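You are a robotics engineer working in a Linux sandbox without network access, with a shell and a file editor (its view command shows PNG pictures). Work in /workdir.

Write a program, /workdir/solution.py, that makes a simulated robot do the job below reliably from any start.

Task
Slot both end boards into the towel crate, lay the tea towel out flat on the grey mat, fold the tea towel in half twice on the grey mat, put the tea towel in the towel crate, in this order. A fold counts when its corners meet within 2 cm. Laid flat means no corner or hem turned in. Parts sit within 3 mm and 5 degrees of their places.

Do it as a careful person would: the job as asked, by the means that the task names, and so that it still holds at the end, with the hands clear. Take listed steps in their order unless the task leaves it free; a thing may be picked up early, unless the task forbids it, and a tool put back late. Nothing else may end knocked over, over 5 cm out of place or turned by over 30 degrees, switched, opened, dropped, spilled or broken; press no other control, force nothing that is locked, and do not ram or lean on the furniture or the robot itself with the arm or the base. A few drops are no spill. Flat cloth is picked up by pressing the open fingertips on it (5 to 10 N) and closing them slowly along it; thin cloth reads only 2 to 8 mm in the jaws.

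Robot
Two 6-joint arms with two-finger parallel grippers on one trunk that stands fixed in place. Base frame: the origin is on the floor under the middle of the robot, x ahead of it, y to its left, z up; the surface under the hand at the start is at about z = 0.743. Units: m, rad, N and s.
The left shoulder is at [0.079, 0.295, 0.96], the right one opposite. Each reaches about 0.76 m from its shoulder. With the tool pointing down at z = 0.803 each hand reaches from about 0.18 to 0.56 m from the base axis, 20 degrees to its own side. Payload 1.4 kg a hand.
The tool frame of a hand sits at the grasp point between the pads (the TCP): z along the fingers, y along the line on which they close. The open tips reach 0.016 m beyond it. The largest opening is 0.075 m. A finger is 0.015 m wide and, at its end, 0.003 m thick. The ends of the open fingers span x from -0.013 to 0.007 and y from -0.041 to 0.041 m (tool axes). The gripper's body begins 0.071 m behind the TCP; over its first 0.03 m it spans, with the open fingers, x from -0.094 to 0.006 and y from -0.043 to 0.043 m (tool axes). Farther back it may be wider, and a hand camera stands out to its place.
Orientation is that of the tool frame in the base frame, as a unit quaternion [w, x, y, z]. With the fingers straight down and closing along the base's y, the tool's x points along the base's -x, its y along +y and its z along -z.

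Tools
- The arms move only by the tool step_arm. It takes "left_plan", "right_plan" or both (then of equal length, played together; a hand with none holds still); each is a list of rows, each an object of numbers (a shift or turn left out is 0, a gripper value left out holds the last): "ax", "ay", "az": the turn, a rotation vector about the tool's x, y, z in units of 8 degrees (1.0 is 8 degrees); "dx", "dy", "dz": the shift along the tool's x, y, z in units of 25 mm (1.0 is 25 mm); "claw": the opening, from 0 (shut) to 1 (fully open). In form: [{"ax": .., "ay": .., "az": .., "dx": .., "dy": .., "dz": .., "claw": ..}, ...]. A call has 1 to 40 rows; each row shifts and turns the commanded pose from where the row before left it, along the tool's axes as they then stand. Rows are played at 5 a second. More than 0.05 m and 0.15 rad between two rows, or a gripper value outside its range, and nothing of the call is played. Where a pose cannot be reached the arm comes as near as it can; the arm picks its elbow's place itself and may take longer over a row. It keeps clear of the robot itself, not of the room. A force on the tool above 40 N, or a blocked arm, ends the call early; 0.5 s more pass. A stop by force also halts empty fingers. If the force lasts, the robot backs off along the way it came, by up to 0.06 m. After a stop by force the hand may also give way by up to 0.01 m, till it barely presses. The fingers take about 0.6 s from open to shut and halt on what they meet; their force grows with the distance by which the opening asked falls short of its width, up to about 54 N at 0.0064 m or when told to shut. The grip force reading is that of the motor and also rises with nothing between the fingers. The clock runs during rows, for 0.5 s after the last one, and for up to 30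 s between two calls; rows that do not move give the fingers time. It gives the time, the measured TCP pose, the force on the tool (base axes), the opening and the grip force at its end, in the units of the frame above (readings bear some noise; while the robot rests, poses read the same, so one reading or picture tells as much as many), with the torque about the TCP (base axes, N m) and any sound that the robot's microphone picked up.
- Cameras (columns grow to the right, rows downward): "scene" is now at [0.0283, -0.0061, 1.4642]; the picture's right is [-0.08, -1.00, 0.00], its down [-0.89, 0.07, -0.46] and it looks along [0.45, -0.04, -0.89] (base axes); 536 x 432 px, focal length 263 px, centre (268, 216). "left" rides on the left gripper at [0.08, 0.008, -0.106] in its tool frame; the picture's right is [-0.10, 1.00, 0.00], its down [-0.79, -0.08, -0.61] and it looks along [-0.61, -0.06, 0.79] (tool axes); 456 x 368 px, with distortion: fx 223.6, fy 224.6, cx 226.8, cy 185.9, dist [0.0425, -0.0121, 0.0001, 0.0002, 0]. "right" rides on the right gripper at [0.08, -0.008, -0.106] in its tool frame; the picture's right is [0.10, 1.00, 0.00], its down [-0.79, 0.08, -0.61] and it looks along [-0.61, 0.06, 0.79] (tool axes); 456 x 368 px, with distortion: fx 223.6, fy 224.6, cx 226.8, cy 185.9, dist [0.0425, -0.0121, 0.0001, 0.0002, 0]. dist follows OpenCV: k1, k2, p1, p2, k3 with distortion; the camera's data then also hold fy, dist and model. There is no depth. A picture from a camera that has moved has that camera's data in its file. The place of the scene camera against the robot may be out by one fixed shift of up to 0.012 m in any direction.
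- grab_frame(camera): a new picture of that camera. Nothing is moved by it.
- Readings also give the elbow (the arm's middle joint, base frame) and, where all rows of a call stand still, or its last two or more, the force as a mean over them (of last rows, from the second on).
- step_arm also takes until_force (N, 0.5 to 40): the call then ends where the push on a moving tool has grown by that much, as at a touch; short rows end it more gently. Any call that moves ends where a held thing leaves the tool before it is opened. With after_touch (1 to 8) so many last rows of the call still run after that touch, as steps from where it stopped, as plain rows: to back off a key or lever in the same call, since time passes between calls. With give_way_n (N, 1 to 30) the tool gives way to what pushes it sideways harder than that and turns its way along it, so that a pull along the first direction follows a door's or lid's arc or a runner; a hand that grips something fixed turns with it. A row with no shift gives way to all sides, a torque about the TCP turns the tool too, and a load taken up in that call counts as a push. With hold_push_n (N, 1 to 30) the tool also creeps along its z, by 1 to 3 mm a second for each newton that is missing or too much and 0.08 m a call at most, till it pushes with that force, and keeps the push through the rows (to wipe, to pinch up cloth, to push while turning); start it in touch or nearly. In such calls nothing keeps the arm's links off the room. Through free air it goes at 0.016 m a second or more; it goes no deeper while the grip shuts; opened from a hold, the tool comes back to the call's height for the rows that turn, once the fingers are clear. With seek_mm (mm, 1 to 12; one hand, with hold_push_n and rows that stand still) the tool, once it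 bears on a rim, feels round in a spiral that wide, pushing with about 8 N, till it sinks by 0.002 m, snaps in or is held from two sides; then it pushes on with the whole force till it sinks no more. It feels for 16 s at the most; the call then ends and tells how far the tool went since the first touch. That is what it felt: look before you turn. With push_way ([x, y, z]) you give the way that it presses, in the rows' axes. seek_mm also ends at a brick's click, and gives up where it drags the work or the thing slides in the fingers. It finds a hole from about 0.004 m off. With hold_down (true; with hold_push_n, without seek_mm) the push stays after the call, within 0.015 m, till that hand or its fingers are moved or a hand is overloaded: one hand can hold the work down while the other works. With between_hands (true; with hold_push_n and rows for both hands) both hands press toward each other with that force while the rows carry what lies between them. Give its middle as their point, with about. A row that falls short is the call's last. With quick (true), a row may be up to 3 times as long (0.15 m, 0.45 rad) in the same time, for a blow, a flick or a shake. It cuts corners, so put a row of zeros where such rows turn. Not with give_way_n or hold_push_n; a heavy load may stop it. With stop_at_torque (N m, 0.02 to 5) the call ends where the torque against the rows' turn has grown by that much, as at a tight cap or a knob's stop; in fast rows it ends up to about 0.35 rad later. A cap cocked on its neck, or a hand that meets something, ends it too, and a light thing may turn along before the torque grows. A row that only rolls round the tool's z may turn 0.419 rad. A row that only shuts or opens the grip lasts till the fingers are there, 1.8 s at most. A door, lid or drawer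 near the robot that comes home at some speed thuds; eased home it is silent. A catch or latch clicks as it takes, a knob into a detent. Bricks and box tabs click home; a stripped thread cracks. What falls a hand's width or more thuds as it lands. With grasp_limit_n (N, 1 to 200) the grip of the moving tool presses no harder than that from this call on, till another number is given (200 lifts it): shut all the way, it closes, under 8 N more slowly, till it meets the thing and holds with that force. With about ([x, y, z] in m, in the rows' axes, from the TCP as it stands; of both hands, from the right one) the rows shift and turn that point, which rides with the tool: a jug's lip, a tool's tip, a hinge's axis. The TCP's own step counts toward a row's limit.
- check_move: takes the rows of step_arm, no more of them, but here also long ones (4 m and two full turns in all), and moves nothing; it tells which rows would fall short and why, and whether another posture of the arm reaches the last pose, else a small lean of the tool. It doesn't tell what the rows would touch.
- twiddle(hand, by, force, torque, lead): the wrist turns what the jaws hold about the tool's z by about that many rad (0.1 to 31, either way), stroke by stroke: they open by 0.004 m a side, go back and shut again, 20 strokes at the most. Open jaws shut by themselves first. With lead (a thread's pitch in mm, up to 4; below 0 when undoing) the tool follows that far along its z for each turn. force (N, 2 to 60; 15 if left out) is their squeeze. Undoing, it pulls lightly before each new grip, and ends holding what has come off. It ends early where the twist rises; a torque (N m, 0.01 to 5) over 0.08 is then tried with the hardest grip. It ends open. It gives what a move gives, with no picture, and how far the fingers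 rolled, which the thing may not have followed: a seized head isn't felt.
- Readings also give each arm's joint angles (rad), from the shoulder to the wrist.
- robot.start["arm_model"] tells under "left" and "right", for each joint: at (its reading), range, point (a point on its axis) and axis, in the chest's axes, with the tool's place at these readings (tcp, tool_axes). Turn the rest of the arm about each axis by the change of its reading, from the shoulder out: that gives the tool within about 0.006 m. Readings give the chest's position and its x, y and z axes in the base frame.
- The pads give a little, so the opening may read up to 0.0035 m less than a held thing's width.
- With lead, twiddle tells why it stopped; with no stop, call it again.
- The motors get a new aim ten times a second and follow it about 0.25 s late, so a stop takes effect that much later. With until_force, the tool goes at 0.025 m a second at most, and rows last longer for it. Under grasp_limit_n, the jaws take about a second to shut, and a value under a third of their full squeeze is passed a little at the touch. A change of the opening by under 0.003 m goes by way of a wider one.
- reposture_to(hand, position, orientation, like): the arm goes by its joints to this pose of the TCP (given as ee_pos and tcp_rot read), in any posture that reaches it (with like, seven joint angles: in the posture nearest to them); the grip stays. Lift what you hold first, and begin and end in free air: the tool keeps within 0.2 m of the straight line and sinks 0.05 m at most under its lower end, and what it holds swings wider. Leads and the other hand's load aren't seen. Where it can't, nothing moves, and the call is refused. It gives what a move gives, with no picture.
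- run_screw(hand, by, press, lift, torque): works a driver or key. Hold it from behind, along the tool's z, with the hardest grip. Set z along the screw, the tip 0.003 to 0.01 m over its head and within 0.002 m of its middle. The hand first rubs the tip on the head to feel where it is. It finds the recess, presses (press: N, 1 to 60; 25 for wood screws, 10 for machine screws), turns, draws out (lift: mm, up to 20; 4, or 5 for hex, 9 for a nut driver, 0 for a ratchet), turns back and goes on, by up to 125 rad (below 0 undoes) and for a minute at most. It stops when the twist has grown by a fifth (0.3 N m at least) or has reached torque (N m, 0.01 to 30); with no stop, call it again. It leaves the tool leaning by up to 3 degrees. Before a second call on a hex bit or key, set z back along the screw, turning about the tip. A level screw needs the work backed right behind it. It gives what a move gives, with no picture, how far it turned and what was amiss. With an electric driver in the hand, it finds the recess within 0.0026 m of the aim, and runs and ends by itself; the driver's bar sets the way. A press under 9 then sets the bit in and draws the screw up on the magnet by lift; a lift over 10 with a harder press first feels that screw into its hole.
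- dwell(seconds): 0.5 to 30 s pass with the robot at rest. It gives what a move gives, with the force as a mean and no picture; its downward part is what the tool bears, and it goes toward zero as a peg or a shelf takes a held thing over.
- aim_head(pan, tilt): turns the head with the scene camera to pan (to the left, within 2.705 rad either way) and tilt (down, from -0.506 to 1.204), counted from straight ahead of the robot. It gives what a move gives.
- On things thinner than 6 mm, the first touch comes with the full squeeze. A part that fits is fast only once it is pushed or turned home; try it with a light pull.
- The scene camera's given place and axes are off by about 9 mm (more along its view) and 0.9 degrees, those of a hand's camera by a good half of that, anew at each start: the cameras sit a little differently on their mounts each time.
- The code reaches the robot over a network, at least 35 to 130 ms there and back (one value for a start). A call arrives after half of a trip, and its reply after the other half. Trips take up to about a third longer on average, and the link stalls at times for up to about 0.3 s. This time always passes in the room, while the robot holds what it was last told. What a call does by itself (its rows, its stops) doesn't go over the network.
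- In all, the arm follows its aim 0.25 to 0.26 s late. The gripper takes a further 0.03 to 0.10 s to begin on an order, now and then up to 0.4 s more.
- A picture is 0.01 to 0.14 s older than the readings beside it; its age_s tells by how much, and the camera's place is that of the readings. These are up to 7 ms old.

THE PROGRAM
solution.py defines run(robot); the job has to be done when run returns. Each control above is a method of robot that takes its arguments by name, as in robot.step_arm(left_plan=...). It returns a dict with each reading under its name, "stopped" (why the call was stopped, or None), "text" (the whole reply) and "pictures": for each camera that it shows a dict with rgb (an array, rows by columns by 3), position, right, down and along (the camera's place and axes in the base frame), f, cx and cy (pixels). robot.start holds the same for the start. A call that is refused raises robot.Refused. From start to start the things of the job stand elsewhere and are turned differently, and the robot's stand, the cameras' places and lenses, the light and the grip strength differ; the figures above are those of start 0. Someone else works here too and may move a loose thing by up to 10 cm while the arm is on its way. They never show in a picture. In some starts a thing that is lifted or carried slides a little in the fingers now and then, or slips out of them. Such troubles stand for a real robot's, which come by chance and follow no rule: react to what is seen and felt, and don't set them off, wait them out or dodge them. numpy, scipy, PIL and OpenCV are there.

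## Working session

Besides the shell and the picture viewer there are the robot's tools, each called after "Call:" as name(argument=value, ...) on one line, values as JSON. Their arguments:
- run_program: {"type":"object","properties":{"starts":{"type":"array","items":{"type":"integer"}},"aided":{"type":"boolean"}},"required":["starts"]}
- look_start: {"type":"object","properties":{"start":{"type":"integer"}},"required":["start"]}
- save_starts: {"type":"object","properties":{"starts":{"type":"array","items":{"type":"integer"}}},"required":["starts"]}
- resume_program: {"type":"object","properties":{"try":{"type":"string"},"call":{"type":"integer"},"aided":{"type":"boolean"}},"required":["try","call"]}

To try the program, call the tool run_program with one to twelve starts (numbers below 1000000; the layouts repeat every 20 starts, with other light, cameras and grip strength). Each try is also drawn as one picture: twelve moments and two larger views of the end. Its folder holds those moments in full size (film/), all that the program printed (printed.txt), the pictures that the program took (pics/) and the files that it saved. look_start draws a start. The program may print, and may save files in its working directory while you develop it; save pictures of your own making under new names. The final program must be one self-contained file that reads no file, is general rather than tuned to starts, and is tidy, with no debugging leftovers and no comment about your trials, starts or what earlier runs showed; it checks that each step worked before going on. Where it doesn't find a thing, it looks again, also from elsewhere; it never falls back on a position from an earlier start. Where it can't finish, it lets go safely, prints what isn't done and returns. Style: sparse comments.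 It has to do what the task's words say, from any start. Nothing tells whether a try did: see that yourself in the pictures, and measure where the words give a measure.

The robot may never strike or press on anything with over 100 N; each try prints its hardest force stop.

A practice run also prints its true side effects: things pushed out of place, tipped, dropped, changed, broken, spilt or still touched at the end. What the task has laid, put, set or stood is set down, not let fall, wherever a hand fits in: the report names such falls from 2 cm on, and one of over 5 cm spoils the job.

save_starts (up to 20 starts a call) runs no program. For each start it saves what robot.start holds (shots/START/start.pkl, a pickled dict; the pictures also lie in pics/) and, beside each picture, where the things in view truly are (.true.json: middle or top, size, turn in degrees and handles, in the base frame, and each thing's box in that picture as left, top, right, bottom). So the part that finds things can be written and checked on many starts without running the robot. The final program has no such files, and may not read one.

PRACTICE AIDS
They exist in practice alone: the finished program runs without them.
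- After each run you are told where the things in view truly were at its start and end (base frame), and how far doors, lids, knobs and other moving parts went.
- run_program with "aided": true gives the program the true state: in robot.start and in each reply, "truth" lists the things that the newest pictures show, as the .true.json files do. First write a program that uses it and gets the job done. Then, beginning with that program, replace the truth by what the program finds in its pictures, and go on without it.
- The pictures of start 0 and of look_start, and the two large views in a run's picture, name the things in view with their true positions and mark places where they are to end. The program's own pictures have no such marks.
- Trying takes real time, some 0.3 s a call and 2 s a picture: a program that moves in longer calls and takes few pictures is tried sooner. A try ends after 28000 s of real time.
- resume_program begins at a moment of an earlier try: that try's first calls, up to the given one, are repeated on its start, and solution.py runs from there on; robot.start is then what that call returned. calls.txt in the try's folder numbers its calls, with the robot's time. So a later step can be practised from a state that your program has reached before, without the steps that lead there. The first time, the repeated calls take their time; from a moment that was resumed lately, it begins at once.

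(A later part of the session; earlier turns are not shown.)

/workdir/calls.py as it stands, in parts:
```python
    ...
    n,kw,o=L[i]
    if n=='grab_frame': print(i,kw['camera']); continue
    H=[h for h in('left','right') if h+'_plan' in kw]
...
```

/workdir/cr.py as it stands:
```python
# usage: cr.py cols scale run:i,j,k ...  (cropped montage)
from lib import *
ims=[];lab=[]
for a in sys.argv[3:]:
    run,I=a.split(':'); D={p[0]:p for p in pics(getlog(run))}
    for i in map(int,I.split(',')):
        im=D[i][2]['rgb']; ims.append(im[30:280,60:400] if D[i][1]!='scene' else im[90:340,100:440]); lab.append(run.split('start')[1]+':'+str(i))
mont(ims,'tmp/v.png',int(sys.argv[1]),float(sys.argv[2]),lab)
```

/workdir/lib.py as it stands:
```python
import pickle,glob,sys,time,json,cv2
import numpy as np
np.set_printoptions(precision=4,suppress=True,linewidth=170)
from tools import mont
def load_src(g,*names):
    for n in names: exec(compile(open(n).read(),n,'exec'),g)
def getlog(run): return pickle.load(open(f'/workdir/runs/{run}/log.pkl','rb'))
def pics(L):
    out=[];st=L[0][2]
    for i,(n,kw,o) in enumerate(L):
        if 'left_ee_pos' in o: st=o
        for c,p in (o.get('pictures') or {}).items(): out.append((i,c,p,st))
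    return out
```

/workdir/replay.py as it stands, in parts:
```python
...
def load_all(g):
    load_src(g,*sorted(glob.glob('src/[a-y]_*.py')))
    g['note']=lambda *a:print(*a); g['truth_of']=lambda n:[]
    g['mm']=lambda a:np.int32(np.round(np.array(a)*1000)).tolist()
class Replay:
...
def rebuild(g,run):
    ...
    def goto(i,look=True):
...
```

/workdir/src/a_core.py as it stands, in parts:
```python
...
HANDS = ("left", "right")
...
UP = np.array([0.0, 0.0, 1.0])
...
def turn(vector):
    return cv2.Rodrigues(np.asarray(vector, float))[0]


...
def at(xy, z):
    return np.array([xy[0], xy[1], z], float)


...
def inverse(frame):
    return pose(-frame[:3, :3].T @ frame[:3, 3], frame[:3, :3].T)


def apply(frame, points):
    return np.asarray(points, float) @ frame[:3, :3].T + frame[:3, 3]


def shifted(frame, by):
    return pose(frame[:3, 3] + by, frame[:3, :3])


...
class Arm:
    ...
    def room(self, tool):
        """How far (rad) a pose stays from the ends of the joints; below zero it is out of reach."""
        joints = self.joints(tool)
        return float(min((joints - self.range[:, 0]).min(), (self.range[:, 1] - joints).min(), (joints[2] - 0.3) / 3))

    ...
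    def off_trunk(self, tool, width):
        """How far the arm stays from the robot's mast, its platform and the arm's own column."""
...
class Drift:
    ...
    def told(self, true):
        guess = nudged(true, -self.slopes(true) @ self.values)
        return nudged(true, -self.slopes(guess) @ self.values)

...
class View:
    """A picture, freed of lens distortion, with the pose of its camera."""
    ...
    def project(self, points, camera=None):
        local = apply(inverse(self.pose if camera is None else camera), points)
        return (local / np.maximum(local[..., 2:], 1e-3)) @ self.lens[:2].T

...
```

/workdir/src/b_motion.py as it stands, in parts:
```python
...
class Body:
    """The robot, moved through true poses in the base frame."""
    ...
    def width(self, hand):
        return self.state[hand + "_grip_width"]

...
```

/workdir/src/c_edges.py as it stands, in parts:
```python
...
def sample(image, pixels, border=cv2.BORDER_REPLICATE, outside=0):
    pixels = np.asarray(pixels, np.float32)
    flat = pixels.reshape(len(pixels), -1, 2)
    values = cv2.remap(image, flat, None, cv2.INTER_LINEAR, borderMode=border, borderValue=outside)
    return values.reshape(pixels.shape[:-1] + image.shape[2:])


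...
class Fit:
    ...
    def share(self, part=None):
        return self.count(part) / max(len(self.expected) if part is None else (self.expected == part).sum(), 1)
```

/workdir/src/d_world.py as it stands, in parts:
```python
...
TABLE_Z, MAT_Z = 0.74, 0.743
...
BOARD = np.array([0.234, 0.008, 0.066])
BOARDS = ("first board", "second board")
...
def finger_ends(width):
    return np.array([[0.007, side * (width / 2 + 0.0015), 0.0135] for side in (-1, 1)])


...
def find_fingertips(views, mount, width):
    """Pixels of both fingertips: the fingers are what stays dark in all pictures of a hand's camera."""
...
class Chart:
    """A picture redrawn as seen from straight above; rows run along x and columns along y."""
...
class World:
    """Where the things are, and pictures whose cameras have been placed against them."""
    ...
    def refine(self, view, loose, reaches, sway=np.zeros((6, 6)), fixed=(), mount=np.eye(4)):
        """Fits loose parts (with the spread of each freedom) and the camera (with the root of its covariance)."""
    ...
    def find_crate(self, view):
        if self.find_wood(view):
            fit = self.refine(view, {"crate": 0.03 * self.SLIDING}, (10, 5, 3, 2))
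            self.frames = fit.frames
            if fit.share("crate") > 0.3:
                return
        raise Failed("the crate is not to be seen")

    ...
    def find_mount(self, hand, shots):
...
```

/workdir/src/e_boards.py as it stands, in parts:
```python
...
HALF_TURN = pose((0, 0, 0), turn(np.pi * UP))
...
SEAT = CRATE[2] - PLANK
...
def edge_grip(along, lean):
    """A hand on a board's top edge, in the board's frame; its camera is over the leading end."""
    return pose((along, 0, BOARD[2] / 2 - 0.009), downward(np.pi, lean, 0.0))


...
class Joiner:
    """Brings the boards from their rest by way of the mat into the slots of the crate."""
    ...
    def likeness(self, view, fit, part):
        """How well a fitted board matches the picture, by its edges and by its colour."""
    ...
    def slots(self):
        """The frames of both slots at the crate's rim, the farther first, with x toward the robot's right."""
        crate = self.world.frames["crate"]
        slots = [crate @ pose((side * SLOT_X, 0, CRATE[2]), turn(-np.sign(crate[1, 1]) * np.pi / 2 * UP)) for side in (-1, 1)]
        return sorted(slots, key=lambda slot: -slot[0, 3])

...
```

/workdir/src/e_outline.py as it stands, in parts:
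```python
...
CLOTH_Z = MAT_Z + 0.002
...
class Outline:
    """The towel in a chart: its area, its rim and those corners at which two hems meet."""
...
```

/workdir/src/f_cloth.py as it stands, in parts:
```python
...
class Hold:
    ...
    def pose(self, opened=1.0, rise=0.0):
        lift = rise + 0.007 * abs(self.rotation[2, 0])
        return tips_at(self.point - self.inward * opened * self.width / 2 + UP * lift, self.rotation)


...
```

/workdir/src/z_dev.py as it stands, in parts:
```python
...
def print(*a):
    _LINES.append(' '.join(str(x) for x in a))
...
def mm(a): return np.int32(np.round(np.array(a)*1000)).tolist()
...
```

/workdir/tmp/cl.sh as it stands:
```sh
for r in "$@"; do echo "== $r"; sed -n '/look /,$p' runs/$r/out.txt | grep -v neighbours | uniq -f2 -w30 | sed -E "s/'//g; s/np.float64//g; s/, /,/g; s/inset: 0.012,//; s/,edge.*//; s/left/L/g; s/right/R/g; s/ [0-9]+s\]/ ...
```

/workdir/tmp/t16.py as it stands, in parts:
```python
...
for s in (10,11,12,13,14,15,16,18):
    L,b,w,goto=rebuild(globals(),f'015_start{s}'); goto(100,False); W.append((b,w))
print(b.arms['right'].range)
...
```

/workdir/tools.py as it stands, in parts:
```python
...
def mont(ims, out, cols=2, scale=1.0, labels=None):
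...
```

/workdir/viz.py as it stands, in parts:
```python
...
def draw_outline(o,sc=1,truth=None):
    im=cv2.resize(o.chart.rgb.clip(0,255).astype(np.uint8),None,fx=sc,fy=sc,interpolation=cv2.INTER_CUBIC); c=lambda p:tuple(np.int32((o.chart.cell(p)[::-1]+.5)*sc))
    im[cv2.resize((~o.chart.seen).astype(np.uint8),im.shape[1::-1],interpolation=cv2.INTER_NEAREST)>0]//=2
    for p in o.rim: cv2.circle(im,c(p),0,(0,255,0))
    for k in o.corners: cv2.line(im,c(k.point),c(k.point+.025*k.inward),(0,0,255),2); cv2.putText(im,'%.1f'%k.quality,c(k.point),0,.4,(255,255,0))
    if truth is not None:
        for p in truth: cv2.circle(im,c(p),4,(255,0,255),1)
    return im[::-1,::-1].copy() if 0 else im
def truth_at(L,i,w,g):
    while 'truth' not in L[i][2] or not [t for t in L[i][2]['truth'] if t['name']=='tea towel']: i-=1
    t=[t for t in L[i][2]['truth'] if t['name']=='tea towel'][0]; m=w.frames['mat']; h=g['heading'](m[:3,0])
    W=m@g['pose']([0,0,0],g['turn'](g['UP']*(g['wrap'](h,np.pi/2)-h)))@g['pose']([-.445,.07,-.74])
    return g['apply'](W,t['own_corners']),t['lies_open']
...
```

View /workdir/runs/015_start11/film.png

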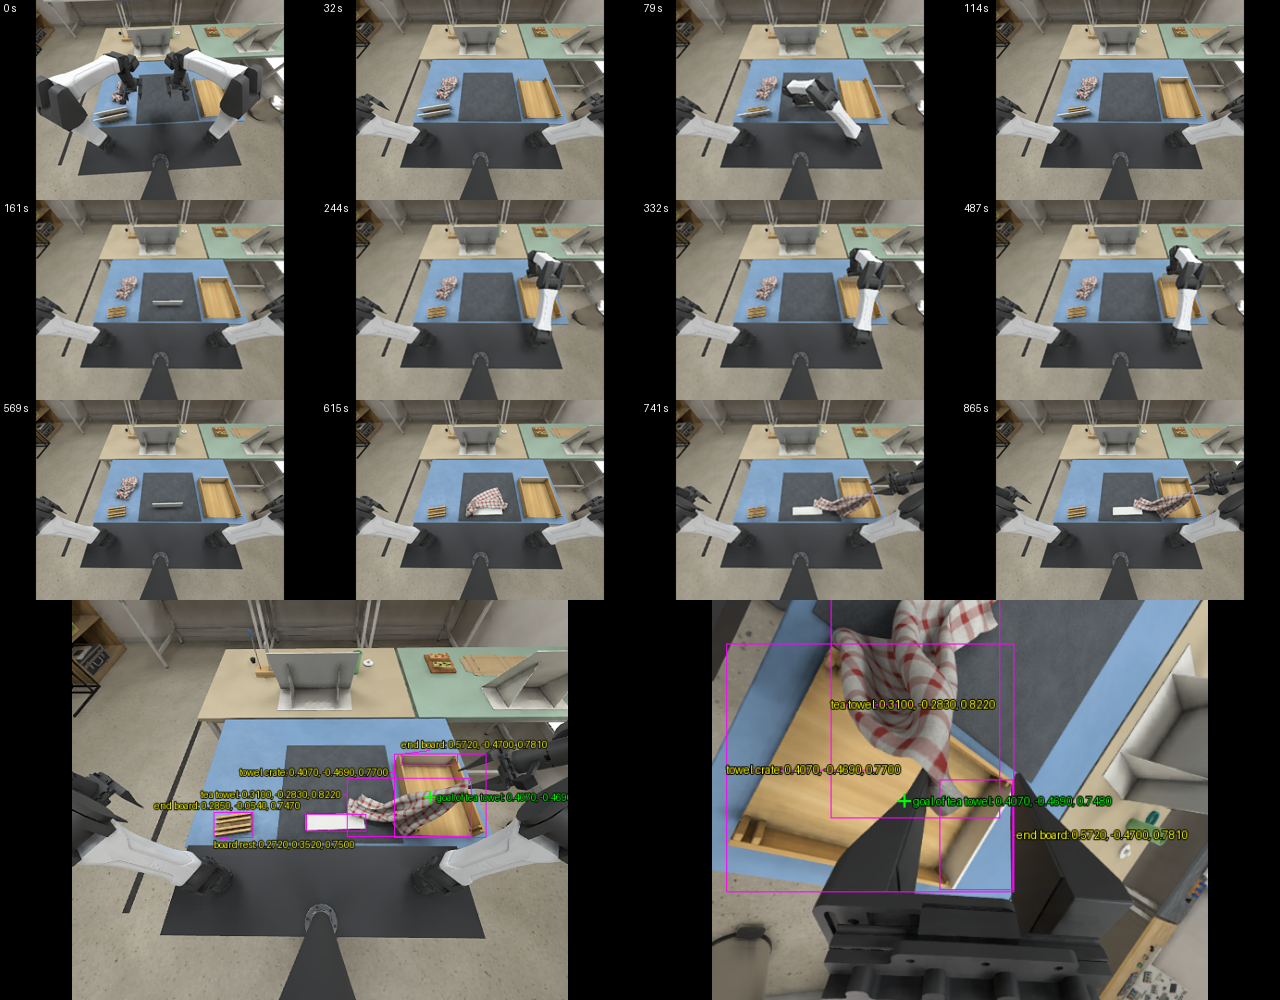

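```bash
cd /workdir && bash tmp/cl.sh 015_start12 015_start14 015_start18 015_start10 | grep -v VAR | sed -E 's/,743\]/]/g' | cut -c1-135; cat > tmp/t18.py <<'E'
# usage: t18.py cols run:i,j ... ; charts of overviews
from viz import *
load_all(globals()); ims=[];lab=[]
for a in sys.argv[2:]:
    run,I=a.split(':'); L,b,w,goto=rebuild(globals(),run)
    for i in map(int,I.split(',')):
        v=goto(i); o=Outline(Chart(v,CLOTH_Z,w.frames['mat'][:3,3],(.52,.6),.002))
        try: tr=truth_at(L,i,w,globals())[0]
        except Exception: tr=None
        ims.append(draw_outline(o,1600/300/int(sys.argv[1]),tr)); lab.append(run.split('start')[1]+':'+str(i))
mont(ims,'tmp/v.png',int(sys.argv[1]),1,lab)
E
./py tmp/t18.py 4 015_start13:279,319,339,359 015_start16:247,288,303 015_start15:156,196,245 015_start13:384 015_start16:354
```

```text
== 015_start12
[245] look 0.23 0 False [[470,385,741],[422,273,741],[614,299,741],[573,375,741]] 0.24
[249] pinch {L: ([464,349],-44,0.06,0.0,1.0,11.0,0.004,0.0052)}
[256] pinch {R: ([404,97],4,0.045,0.87,0.7,11.0,0.004,0.0019)}
[259] taut 0.0175 0.246
[264] failed the towel is out of reach
[269] look 0.23 0 False [[585,-88,744],[499,-133,744],[338,-190,792],[438,-91,754]] 0.2
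[273] pinch {R: ([394,-196],58,0.06,0.0,1.0,11.0,0.009,0.0037)}
[280] pinch {L: ([466,-136],-87,0.06,0.0,1.0,11.0,0.009,0.003)}
[284] taut 0.0194 0.3463
[293] pinch {R: ([420,18],63,0.06,0.0,1.0,11.0,0.009,0.0056)}
[298] taut 0.0196 0.3658
[309] pinch {L: ([484,21],-121,0.032,0.76,0.7,11.0,0.009,0.0022)}
[314] taut 0.0215 0.3359
[321] look 0.51 0 False [[357,178,752],[551,36,766],[620,-227,744],[572,-67,745]] 0.48
[325] pinch {L: ([408,137],-22,0.06,0.0,1.0,7.0,0.004,0.0027)}
[334] pinch {R: ([469,16],131,0.045,0.63,0.7,7.0,0.004,0.0018)}
[339] taut 0.0159 0.433
[350] pinch {L: ([465,39],-116,0.045,0.69,0.7,7.0,0.004,0.0023)}
[354] taut 0.0245 0.3392
[361] look 0.42 0 False [[337,108,748],[594,111,745],[571,-258,748],[463,35,744]] 0.39
[365] pinch {R: ([566,-188],113,0.06,0.0,1.0,11.0,0.004,0.0059)}
[374] pinch {L: ([451,-155],-105,0.06,0.0,1.0,11.0,0.004,0.0023)}
[380] taut 0.0172 0.4314
[391] pinch {R: ([493,-96],121,0.032,0.87,0.7,11.0,0.004,0.0072)}
[395] taut 0.0184 0.3593
== 015_start14
[321] look 0.23 0 False [[469,391,741],[420,279,741],[612,304,741],[572,380,741]] 0.24
[325] pinch {L: ([444,319],-73,0.06,0.0,0.7,11.0,0.004,0.0064)}
[328] failed the towel is out of reach
[333] look 0.27 0 False [[381,168,749],[366,35,744],[476,-94,744],[539,-52,744]] 0.24
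[337] pinch {L: ([391,152],1,0.045,0.42,0.7,7.0,0.009,0.002)}
[344] pinch {R: ([474,197],133,0.06,0.0,0.7,7.0,0.009,0.0023)}
[348] taut 0.0225 0.2081
[357] pinch {L: ([431,-95],-167,0.06,0.0,0.0,7.0,0.009,0.002)}
[361] taut 0.0144 0.3827
[372] pinch {R: ([441,-154],96,0.06,0.0,0.7,7.0,0.009,0.0025)}
[377] taut 0.0201 0.3818
[384] look 0.61 0 False [[406,-50,744],[585,142,756],[321,-129,752],[547,-244,744]] 0.53
[388] pinch {L: ([595,86],-105,0.06,0.0,1.0,11.0,0.009,0.0079)}
[397] pinch {R: ([472,19],113,0.032,0.87,1.0,11.0,0.009,0.0023)}
[402] taut 0.011 0.4325
[413] pinch {L: ([453,56],-112,0.032,0.58,0.7,11.0,0.009,0.0022)}
[417] taut 0.021 0.3454
[424] look 0.98 1 False [[596,141,750],[297,142,753],[312,-284,744],[606,-262,744]] 0.92
[429] pinch {L: ([299,96],-88,0.045,0.51,0.7,7.0,0.004,0.002),R: ([315,-234],96,0.045,0.72,0.7,7.0,0.004,0.0023)}
[437] RELAID [[587,157,749],[283,133,751],[269,-232,753],[575,-271,744]] 0.93
[439] look 0.97 1 False [[587,157,749],[283,133,751],[269,-232,753],[575,-271,744]] 0.93
[444] pinch {L: ([550,146],178,0.032,0.81,0.7,11.0,0.004,0.002),R: ([540,-253],171,0.032,0.55,0.7,11.0,0.004,0.0024)}
[445] failed the L hand cannot reach [0.25 0.15 1.07]
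[452] look 0.97 1 False [[346,147,751],[611,137,744],[583,-295,748],[338,-269,746]] 0.88
[457] failed stopped in row 17 (R hand): the held thing L the tool; the commanded pose is now the measured one
[461] look 0.94 1 False [[362,152,747],[597,128,744],[585,-291,744],[337,-269,746]] 0.87
[466] pinch {L: ([387,139],-5,0.045,0.77,0.7,7.0,0.004,0.0029),R: ([355,-256],-2,0.045,0.65,0.7,7.0,0.004,0.0033)}
[474] RELAID [[274,146,746],[553,151,744],[551,-274,744],[289,-259,769]] 0.85
== 015_start18
[113] look 0.23 0 False [[469,380,741],[420,269,741],[612,293,741],[572,370,741]] 0.24
[117] pinch {L: ([468,345],-44,0.06,0.0,1.0,7.0,0.009,0.0051)}
[124] pinch {R: ([390,91],6,0.032,0.61,0.7,7.0,0.009,0.0)}
[129] pinch {R: ([401,96],6,0.044,0.61,0.7,7.0,0.009,0.0022)}
[133] taut 0.0255 0.2654
[142] pinch {L: ([460,-129],-140,0.06,0.0,0.7,7.0,0.009,0.0028)}
[146] taut 0.0118 0.3793
[157] pinch {R: ([443,-137],108,0.032,0.85,0.7,7.0,0.009,0.0012)}
[162] pinch {R: ([420,-116],108,0.044,0.85,0.7,7.0,0.009,0.002)}
[166] taut 0.0218 0.3077
[173] look 0.88 1 False [[576,120,756],[385,177,745],[313,-242,758],[607,-240,745]] 0.81
[178] pinch {L: ([385,139],-104,0.032,0.78,0.7,7.0,0.004,0.0),R: ([328,-207],87,0.032,0.68,0.7,7.0,0.004,0.0013)}
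[183] pinch {L: ([387,125],-104,0.044,0.78,0.7,7.0,0.004,0.0021)}
[191] RELAID [[568,150,754],[263,124,744],[252,-259,744],[547,-267,744]] 0.95
[193] look 0.98 0 False [[568,150,754],[263,124,744],[252,-259,744],[547,-267,744]] 0.95
[197] pinch {L: ([533,101],-133,0.045,0.93,1.0,7.0,0.004,0.0019)}
[206] pinch {R: ([421,22],77,0.06,0.0,1.0,7.0,0.004,0.0029)}
[211] taut 0.0202 0.4132
[222] pinch {L: ([465,9],-118,0.045,0.96,0.7,7.0,0.004,0.0021)}
[227] taut 0.0218 0.3379
[234] look 0.53 0 False [[302,93,754],[599,107,744],[632,-235,744],[528,-122,744]] 0.51
[238] pinch {L: ([358,74],-12,0.06,0.0,1.0,7.0,0.004,0.0018)}
[247] pinch {R: ([510,-8],153,0.032,0.75,0.7,7.0,0.004,0.0016)}
[254] taut 0.0205 0.4781
[265] pinch {L: ([450,52],-123,0.032,0.73,0.7,7.0,0.004,0.0027)}
[269] taut 0.0191 0.3736
== 015_start10
[114] look 0.23 0 False [[450,400,741],[401,289,741],[593,313,741],[553,389,741]] 0.24
[118] pinch {L: ([451,366],-44,0.06,0.0,1.0,7.0,0.004,0.0043)}
[125] pinch {R: ([398,142],107,0.06,0.0,0.7,7.0,0.004,0.0029)}
[129] taut 0.0254 0.2447
[138] pinch {L: ([473,-138],-129,0.06,0.0,0.7,7.0,0.004,0.0033)}
[143] taut 0.0237 0.3579
[152] pinch {R: ([444,43],120,0.06,0.0,0.7,7.0,0.004,0.0029)}
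[156] taut 0.0136 0.3431
[165] pinch {L: ([441,-124],-150,0.06,0.0,0.7,7.0,0.004,0.003)}
[169] taut 0.0136 0.3521
[171] failed the towel does not come open
[176] look 0.28 0 False [[365,135,744],[358,144,746],[451,51,750],[538,69,746]] 0.28
[180] pinch {R: ([426,-61],113,0.032,0.8,0.7,11.0,0.009,0.0)}
[185] pinch {R: ([410,-38],113,0.044,0.8,0.7,11.0,0.009,0.0022)}
[188] failed the towel is out of reach
[193] look 0.21 0 False [[494,-52,744],[412,-68,747],[468,-115,744],[456,-166,744]] 0.19
[197] pinch {R: ([364,-183],86,0.032,0.6,0.7,11.0,0.009,0.0016)}
[200] failed the towel is out of reach
[205] look 0.22 0 False [[496,-108,744],[428,-51,753],[467,-120,744],[427,-167,745]] 0.18
[209] pinch {R: ([376,-57],-56,0.032,0.49,1.0,7.0,0.009,0.0034)}
[216] pinch {L: ([412,-135],-114,0.06,0.0,0.7,7.0,0.009,0.0031)}
[221] taut 0.0256 0.35
[230] pinch {R: ([391,52],72,0.06,0.0,1.0,7.0,0.009,0.0033)}
[234] taut 0.0191 0.3275
[243] pinch {L: ([425,-118],-112,0.032,0.43,0.7,7.0,0.009,0.0022)}
[248] taut 0.0177 0.3757
[259] pinch {R: ([411,-102],144,0.06,0.0,1.0,7.0,0.009,0.0016)}
[264] taut 0.0123 0.3371
```

View /workdir/tmp/v.png

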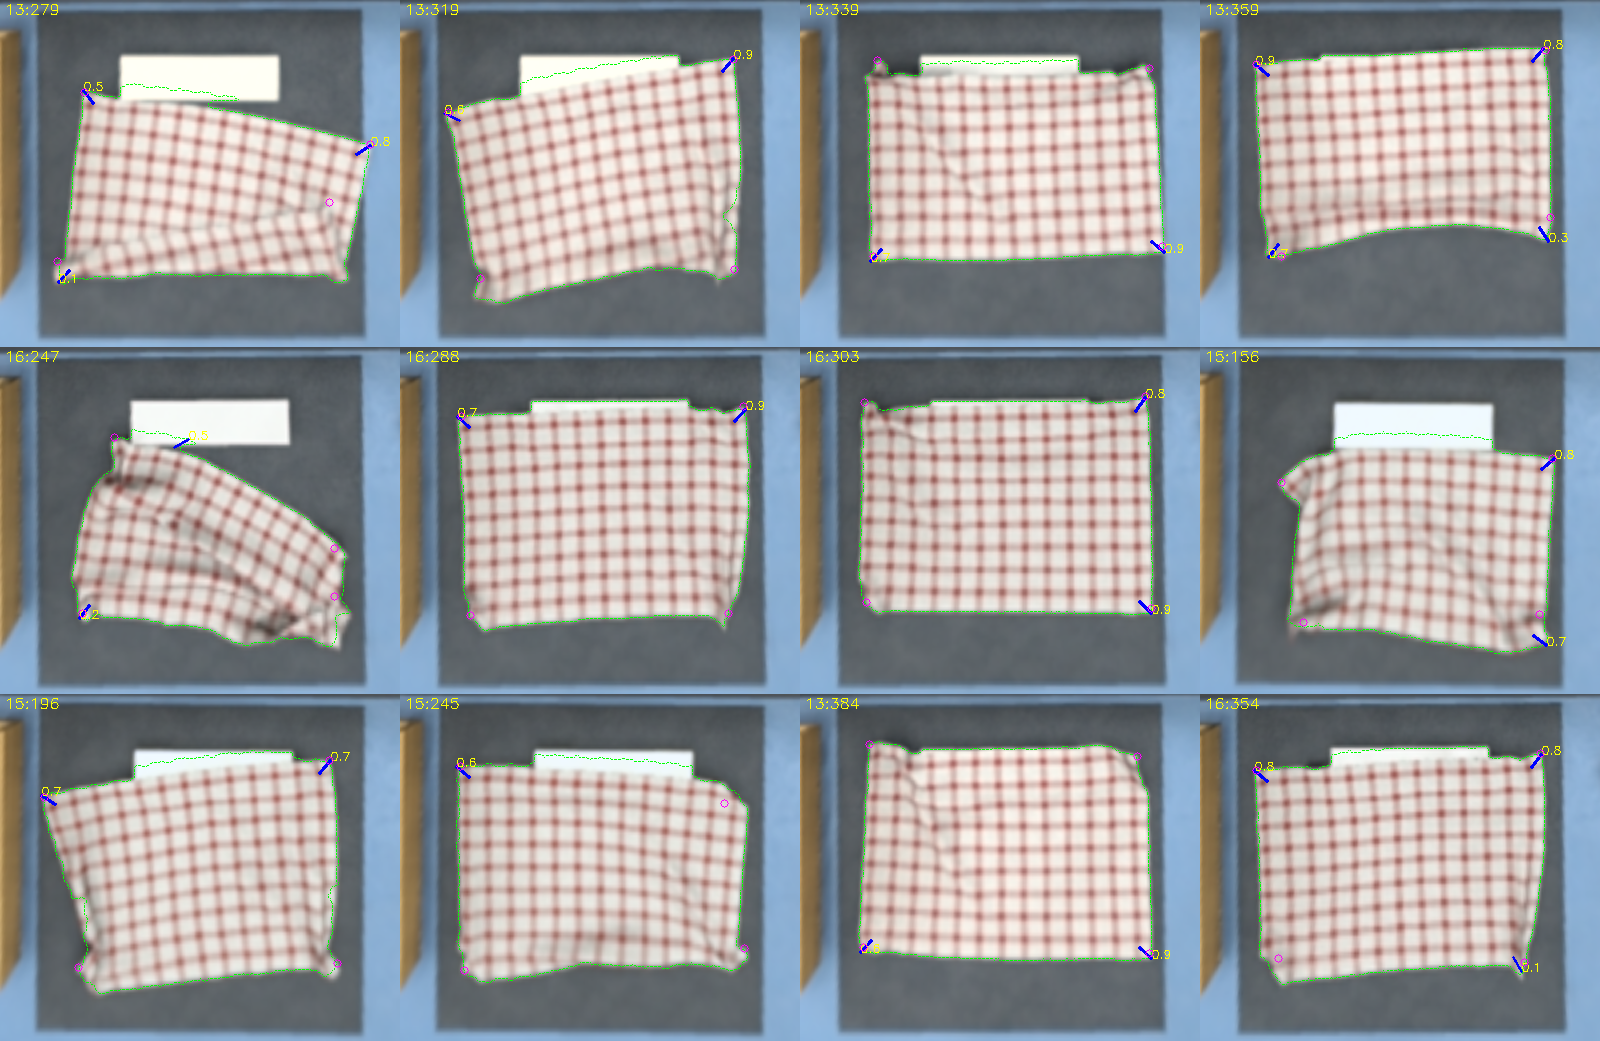

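```bash
cd /workdir && ./py cr.py 4 1.2 015_start13:336,337,356,357,381,382 015_start16:300,301 015_start14:436,437,473,474 015_start18:190,191 015_start16:290,291
```

```text
(no output)
```

View /workdir/tmp/v.png

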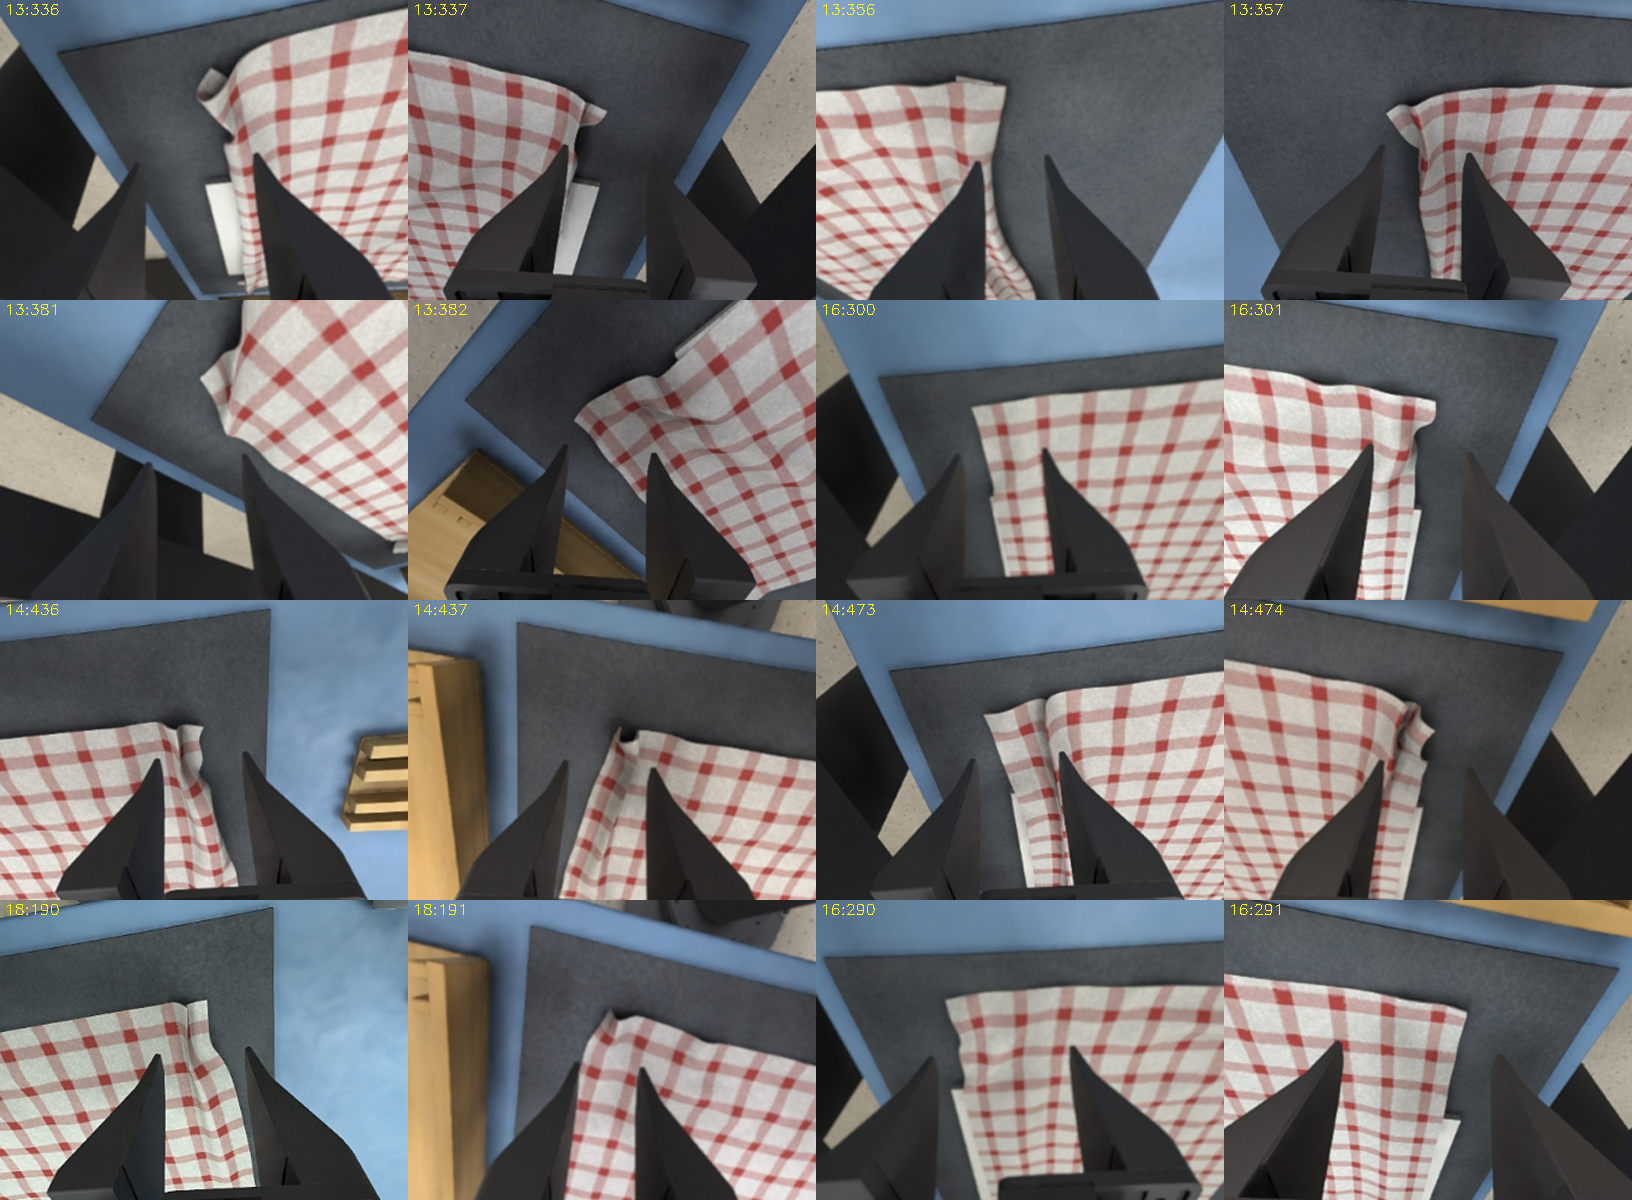

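```bash
cd /workdir && cat > tmp/t19.py <<'E'
from viz import *
load_all(globals()); ims=[];lab=[];W=[]
for s,i in ((10,26),(11,70),(12,188),(13,165),(14,100),(15,107),(16,100),(18,83)):
    L,b,w,goto=rebuild(globals(),f'015_start{s}')
    while not(L[i][0]=='grab_frame' and L[i][1]['camera']=='scene'): i+=1
    v=goto(i); J=Joiner(w); W.append((b,w))
    for p in BOARDS: w.frames.pop(p,None)
    w.find_crate(v); part=BOARDS[0]
    w.frames[part]=shifted(J.slots()[0],UP*(BOARD[2]/2-SEAT)); f=w.refine(v,{part:J.STANDING},(3,2,1.5))
    print(s,round(f.share(part),2),round(J.likeness(v,f,part),2),mm((f.frames[part]-w.frames[part])[:3,3]),[sample(v.smooth,v.project(apply(w.frames[part],[(x,-.004*(z<.03),z) for x in np.linspace(-.08,.08,9)]))).mean(0).round() for z in (.033,.02,0)])
    c=np.int32(v.project(w.frames[part][:3,3])); ims.append(v.rgb[c[1]-30:c[1]+30,c[0]-50:c[0]+50]); lab.append(str(s))
mont(ims,'tmp/v.png',4,3,lab)
G=edge_grip(.04,np.radians(28)); res=[]
for x in (-.14,-.11,-.08):
  for y in (-.04,-.01,.02,.05):
    for h in range(90,271,15):
        r=[]
        for b,w in W:
            F=pose(at(w.frames['mat'][:3,3]+(x,y,0),MAT_Z+.033),turn(UP*np.radians(h)))
            rm=lambda hand,T:min(min(b.room(hand,shifted(T,UP*z)),5*b.off_trunk(hand,shifted(T,UP*z),.03)) for z in (0,.085))
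            r.append(min(rm('left',F@edge_grip(0,-.2)),max(rm('right',F@S@G) for S in (np.eye(4),HALF_TURN))))
        res.append((round(min(r),2),x,y,h))
print(sorted(res)[::-1][:12])
E
./py tmp/t19.py
```

```text
10 0.09 0.0 [-4, -6, 0] [array([131., 166., 201.], dtype=float32), array([131., 165., 199.], dtype=float32), array([132., 157., 182.], dtype=float32)]
11 0.7 0.03 [2, 0, 0] [array([228., 227., 218.], dtype=float32), array([151., 134., 108.], dtype=float32), array([140., 123.,  98.], dtype=float32)]
12 0.78 0.69 [2, 0, 0] [array([196., 206., 214.], dtype=float32), array([166., 154., 134.], dtype=float32), array([155., 143., 122.], dtype=float32)]
13 0.85 0.21 [-1, -7, 1] [array([225., 227., 223.], dtype=float32), array([175., 161., 138.], dtype=float32), array([169., 154., 129.], dtype=float32)]
14 0.67 0.1 [1, 0, 0] [array([206., 211., 210.], dtype=float32), array([154., 141., 118.], dtype=float32), array([147., 133., 109.], dtype=float32)]
15 0.69 0.08 [0, 0, 0] [array([210., 218., 221.], dtype=float32), array([157., 144., 120.], dtype=float32), array([148., 134., 110.], dtype=float32)]
16 0.74 0.06 [0, 0, 0] [array([221., 222., 222.], dtype=float32), array([153., 140., 115.], dtype=float32), array([145., 130., 105.], dtype=float32)]
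18 0.76 0.11 [0, 0, 0] [array([197., 203., 202.], dtype=float32), array([141., 130., 108.], dtype=float32), array([135., 123., 100.], dtype=float32)]
[(0.25, -0.08, 0.05, 135), (0.25, -0.08, 0.05, 120), (0.2, -0.08, 0.02, 135), (0.2, -0.11, 0.05, 150), (0.19, -0.08, 0.02, 120), (0.19, -0.11, 0.05, 135), (0.19, -0.11, 0.05, 120), (0.18, -0.08, 0.02, 150), (0.17, -0.08, 0.02, 105), (0.16, -0.11, 0.02, 150), (0.15, -0.11, 0.02, 135), (0.15, -0.11, 0.02, 120)]
```

View /workdir/tmp/v.png

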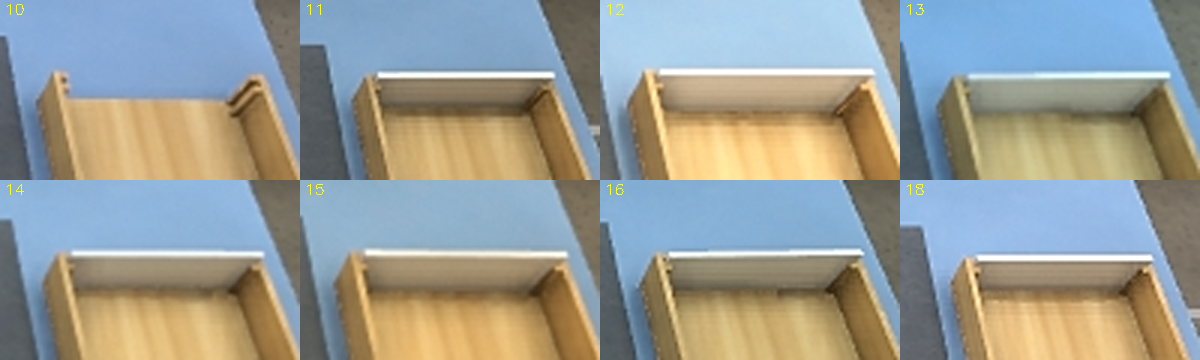

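```bash
cd /workdir && grep -B3 "grip \[169" runs/015_start13/out.txt | cut -c1-200; cat > tmp/t20.py <<'E'
from viz import *
load_all(globals()); ims=[];lab=[]
for run in [f'015_start{s}' for s in (10,11,12,13,14,15,16,18)]+[f'013_start{s}' for s in range(10)]:
    L=getlog(run); R=Replay(L); b=Body(R); w=World(b); out=[]
    for h in HANDS:
        S=[]
        for i,c,p,st in [p for p in pics(L) if p[1]==h and 0<p[0]<30][:5]:
            b.state=st; S.append((View(p),b.told(h),b.width(h)))
        ok=w.find_mount(h,S); m0=inverse(S[0][1])@S[0][0].told; tips=find_fingertips([s[0] for s in S],m0,S[0][2])
        out.append((bool(ok),mm((w.mount[h]-m0)[:3,3]),None if tips is None else (tips-S[0][0].project(finger_ends(S[0][2]),m0)).ravel().round(1).tolist()))
        if not ok or run=='015_start12':
            im=np.max([s[0].rgb for s in S],0); im=cv2.resize(im,None,fx=2,fy=2)
            for t in ([] if tips is None else tips): cv2.circle(im,tuple(np.int32(t*2+1)),2,(255,0,0))
            ims.append(im[200:500,200:700]); lab.append(run+h)
    print(run[9:],*out)
mont(ims,'tmp/v.png',3,1,lab)
E
./py tmp/t20.py
```

```text
[82 152s]   sight {'first board': (179, 0.99)} [([335, -49, 776], -91.0, 0), ([570, -466, 781], -90.0, 0)] [([405, -465, 748], -90.0, None)]
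[85 157s] took right 0.0074 [0, -3, -1]
[88 163s]   sight {'first board': (76, 0.69), 'crate': (169, 0.97)} [([240, -459, 851], -90.0, 4), ([570, -466, 781], -90.0, 0)] [([405, -465, 748], -90.0, None)]
[88 163s]   grip [169, 6, 21] [0.7803, -0.6439, -0.0433] [-1, 4, 0]
10 (False, [0, 0, 0], [2.5, -22.1, -7.0, -7.4]) (True, [-7, -2, 12], [-1.9, 0.2, 10.7, 2.0])
11 (True, [8, 0, -10], [6.8, 2.1, -3.9, 3.5]) (False, [0, 0, 0], [30.9, -40.7, 12.2, -2.7])
12 (False, [0, 0, 0], [-24.2, -25.7, 2.9, -8.5]) (True, [-3, 2, -1], [-3.0, -6.2, -1.9, -6.5])
13 (False, [0, 0, 0], [-33.4, -22.2, 2.1, 1.6]) (True, [-1, 0, -5], [2.1, -6.1, -1.0, -5.3])
14 (False, [0, 0, 0], [-32.8, -28.3, -0.6, -0.3]) (True, [6, -1, -1], [1.9, 7.4, -1.8, 7.5])
15 (True, [2, -2, 2], [4.0, 4.4, 4.7, 4.0]) (False, [0, 0, 0], None)
16 (False, [0, 0, 0], [-39.6, -33.2, -13.5, -3.3]) (True, [-8, 3, 9], [-10.6, -5.6, 1.3, -5.4])
18 (False, [0, 0, 0], [-11.9, -23.3, 3.6, -5.2]) (True, [3, -1, 3], [0.5, 6.2, 0.8, 6.0])
0 (True, [-5, -4, 2], [3.6, -6.2, 8.3, -5.1]) (True, [-1, 1, 6], [-4.4, 3.3, 0.7, 4.8])
1 (False, [0, 0, 0], [-34.6, -26.0, 16.9, -2.7]) (True, [-2, 1, -3], [-0.6, -5.9, -1.9, -5.5])
2 (False, [0, 0, 0], [-27.0, -25.6, 4.6, -1.2]) (True, [1, 4, 1], [-6.8, 1.7, -5.9, 0.4])
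3 (False, [0, 0, 0], [-38.2, -28.6, 0.1, 1.9]) (True, [-10, 4, 6], [-9.8, -10.7, 0.4, -10.3])
4 (True, [-2, 1, -2], [-2.4, -5.6, -2.2, -3.6]) (True, [-1, 1, 5], [-3.8, 3.0, 0.5, 3.9])
5 (True, [-1, 2, 0], [-3.1, -1.0, -2.4, -1.6]) (False, [0, 0, 0], None)
6 (False, [0, 0, 0], [-33.8, -23.8, -3.9, 3.4]) (True, [-8, -2, 5], [2.0, -7.7, 9.4, -6.6])
7 (True, [3, -2, -1], [5.3, 2.9, 3.6, 2.5]) (True, [-1, 4, -2], [-6.7, -5.5, -7.3, -4.1])
8 (False, [0, 0, 0], [-34.6, -22.6, 0.4, -2.4]) (True, [-1, -4, -7], [8.8, -6.7, 3.9, -6.0])
9 (False, [0, 0, 0], [-32.6, -31.7, -1.0, -7.8]) (True, [-2, 3, -2], [-4.6, -4.1, -4.6, -5.2])
```

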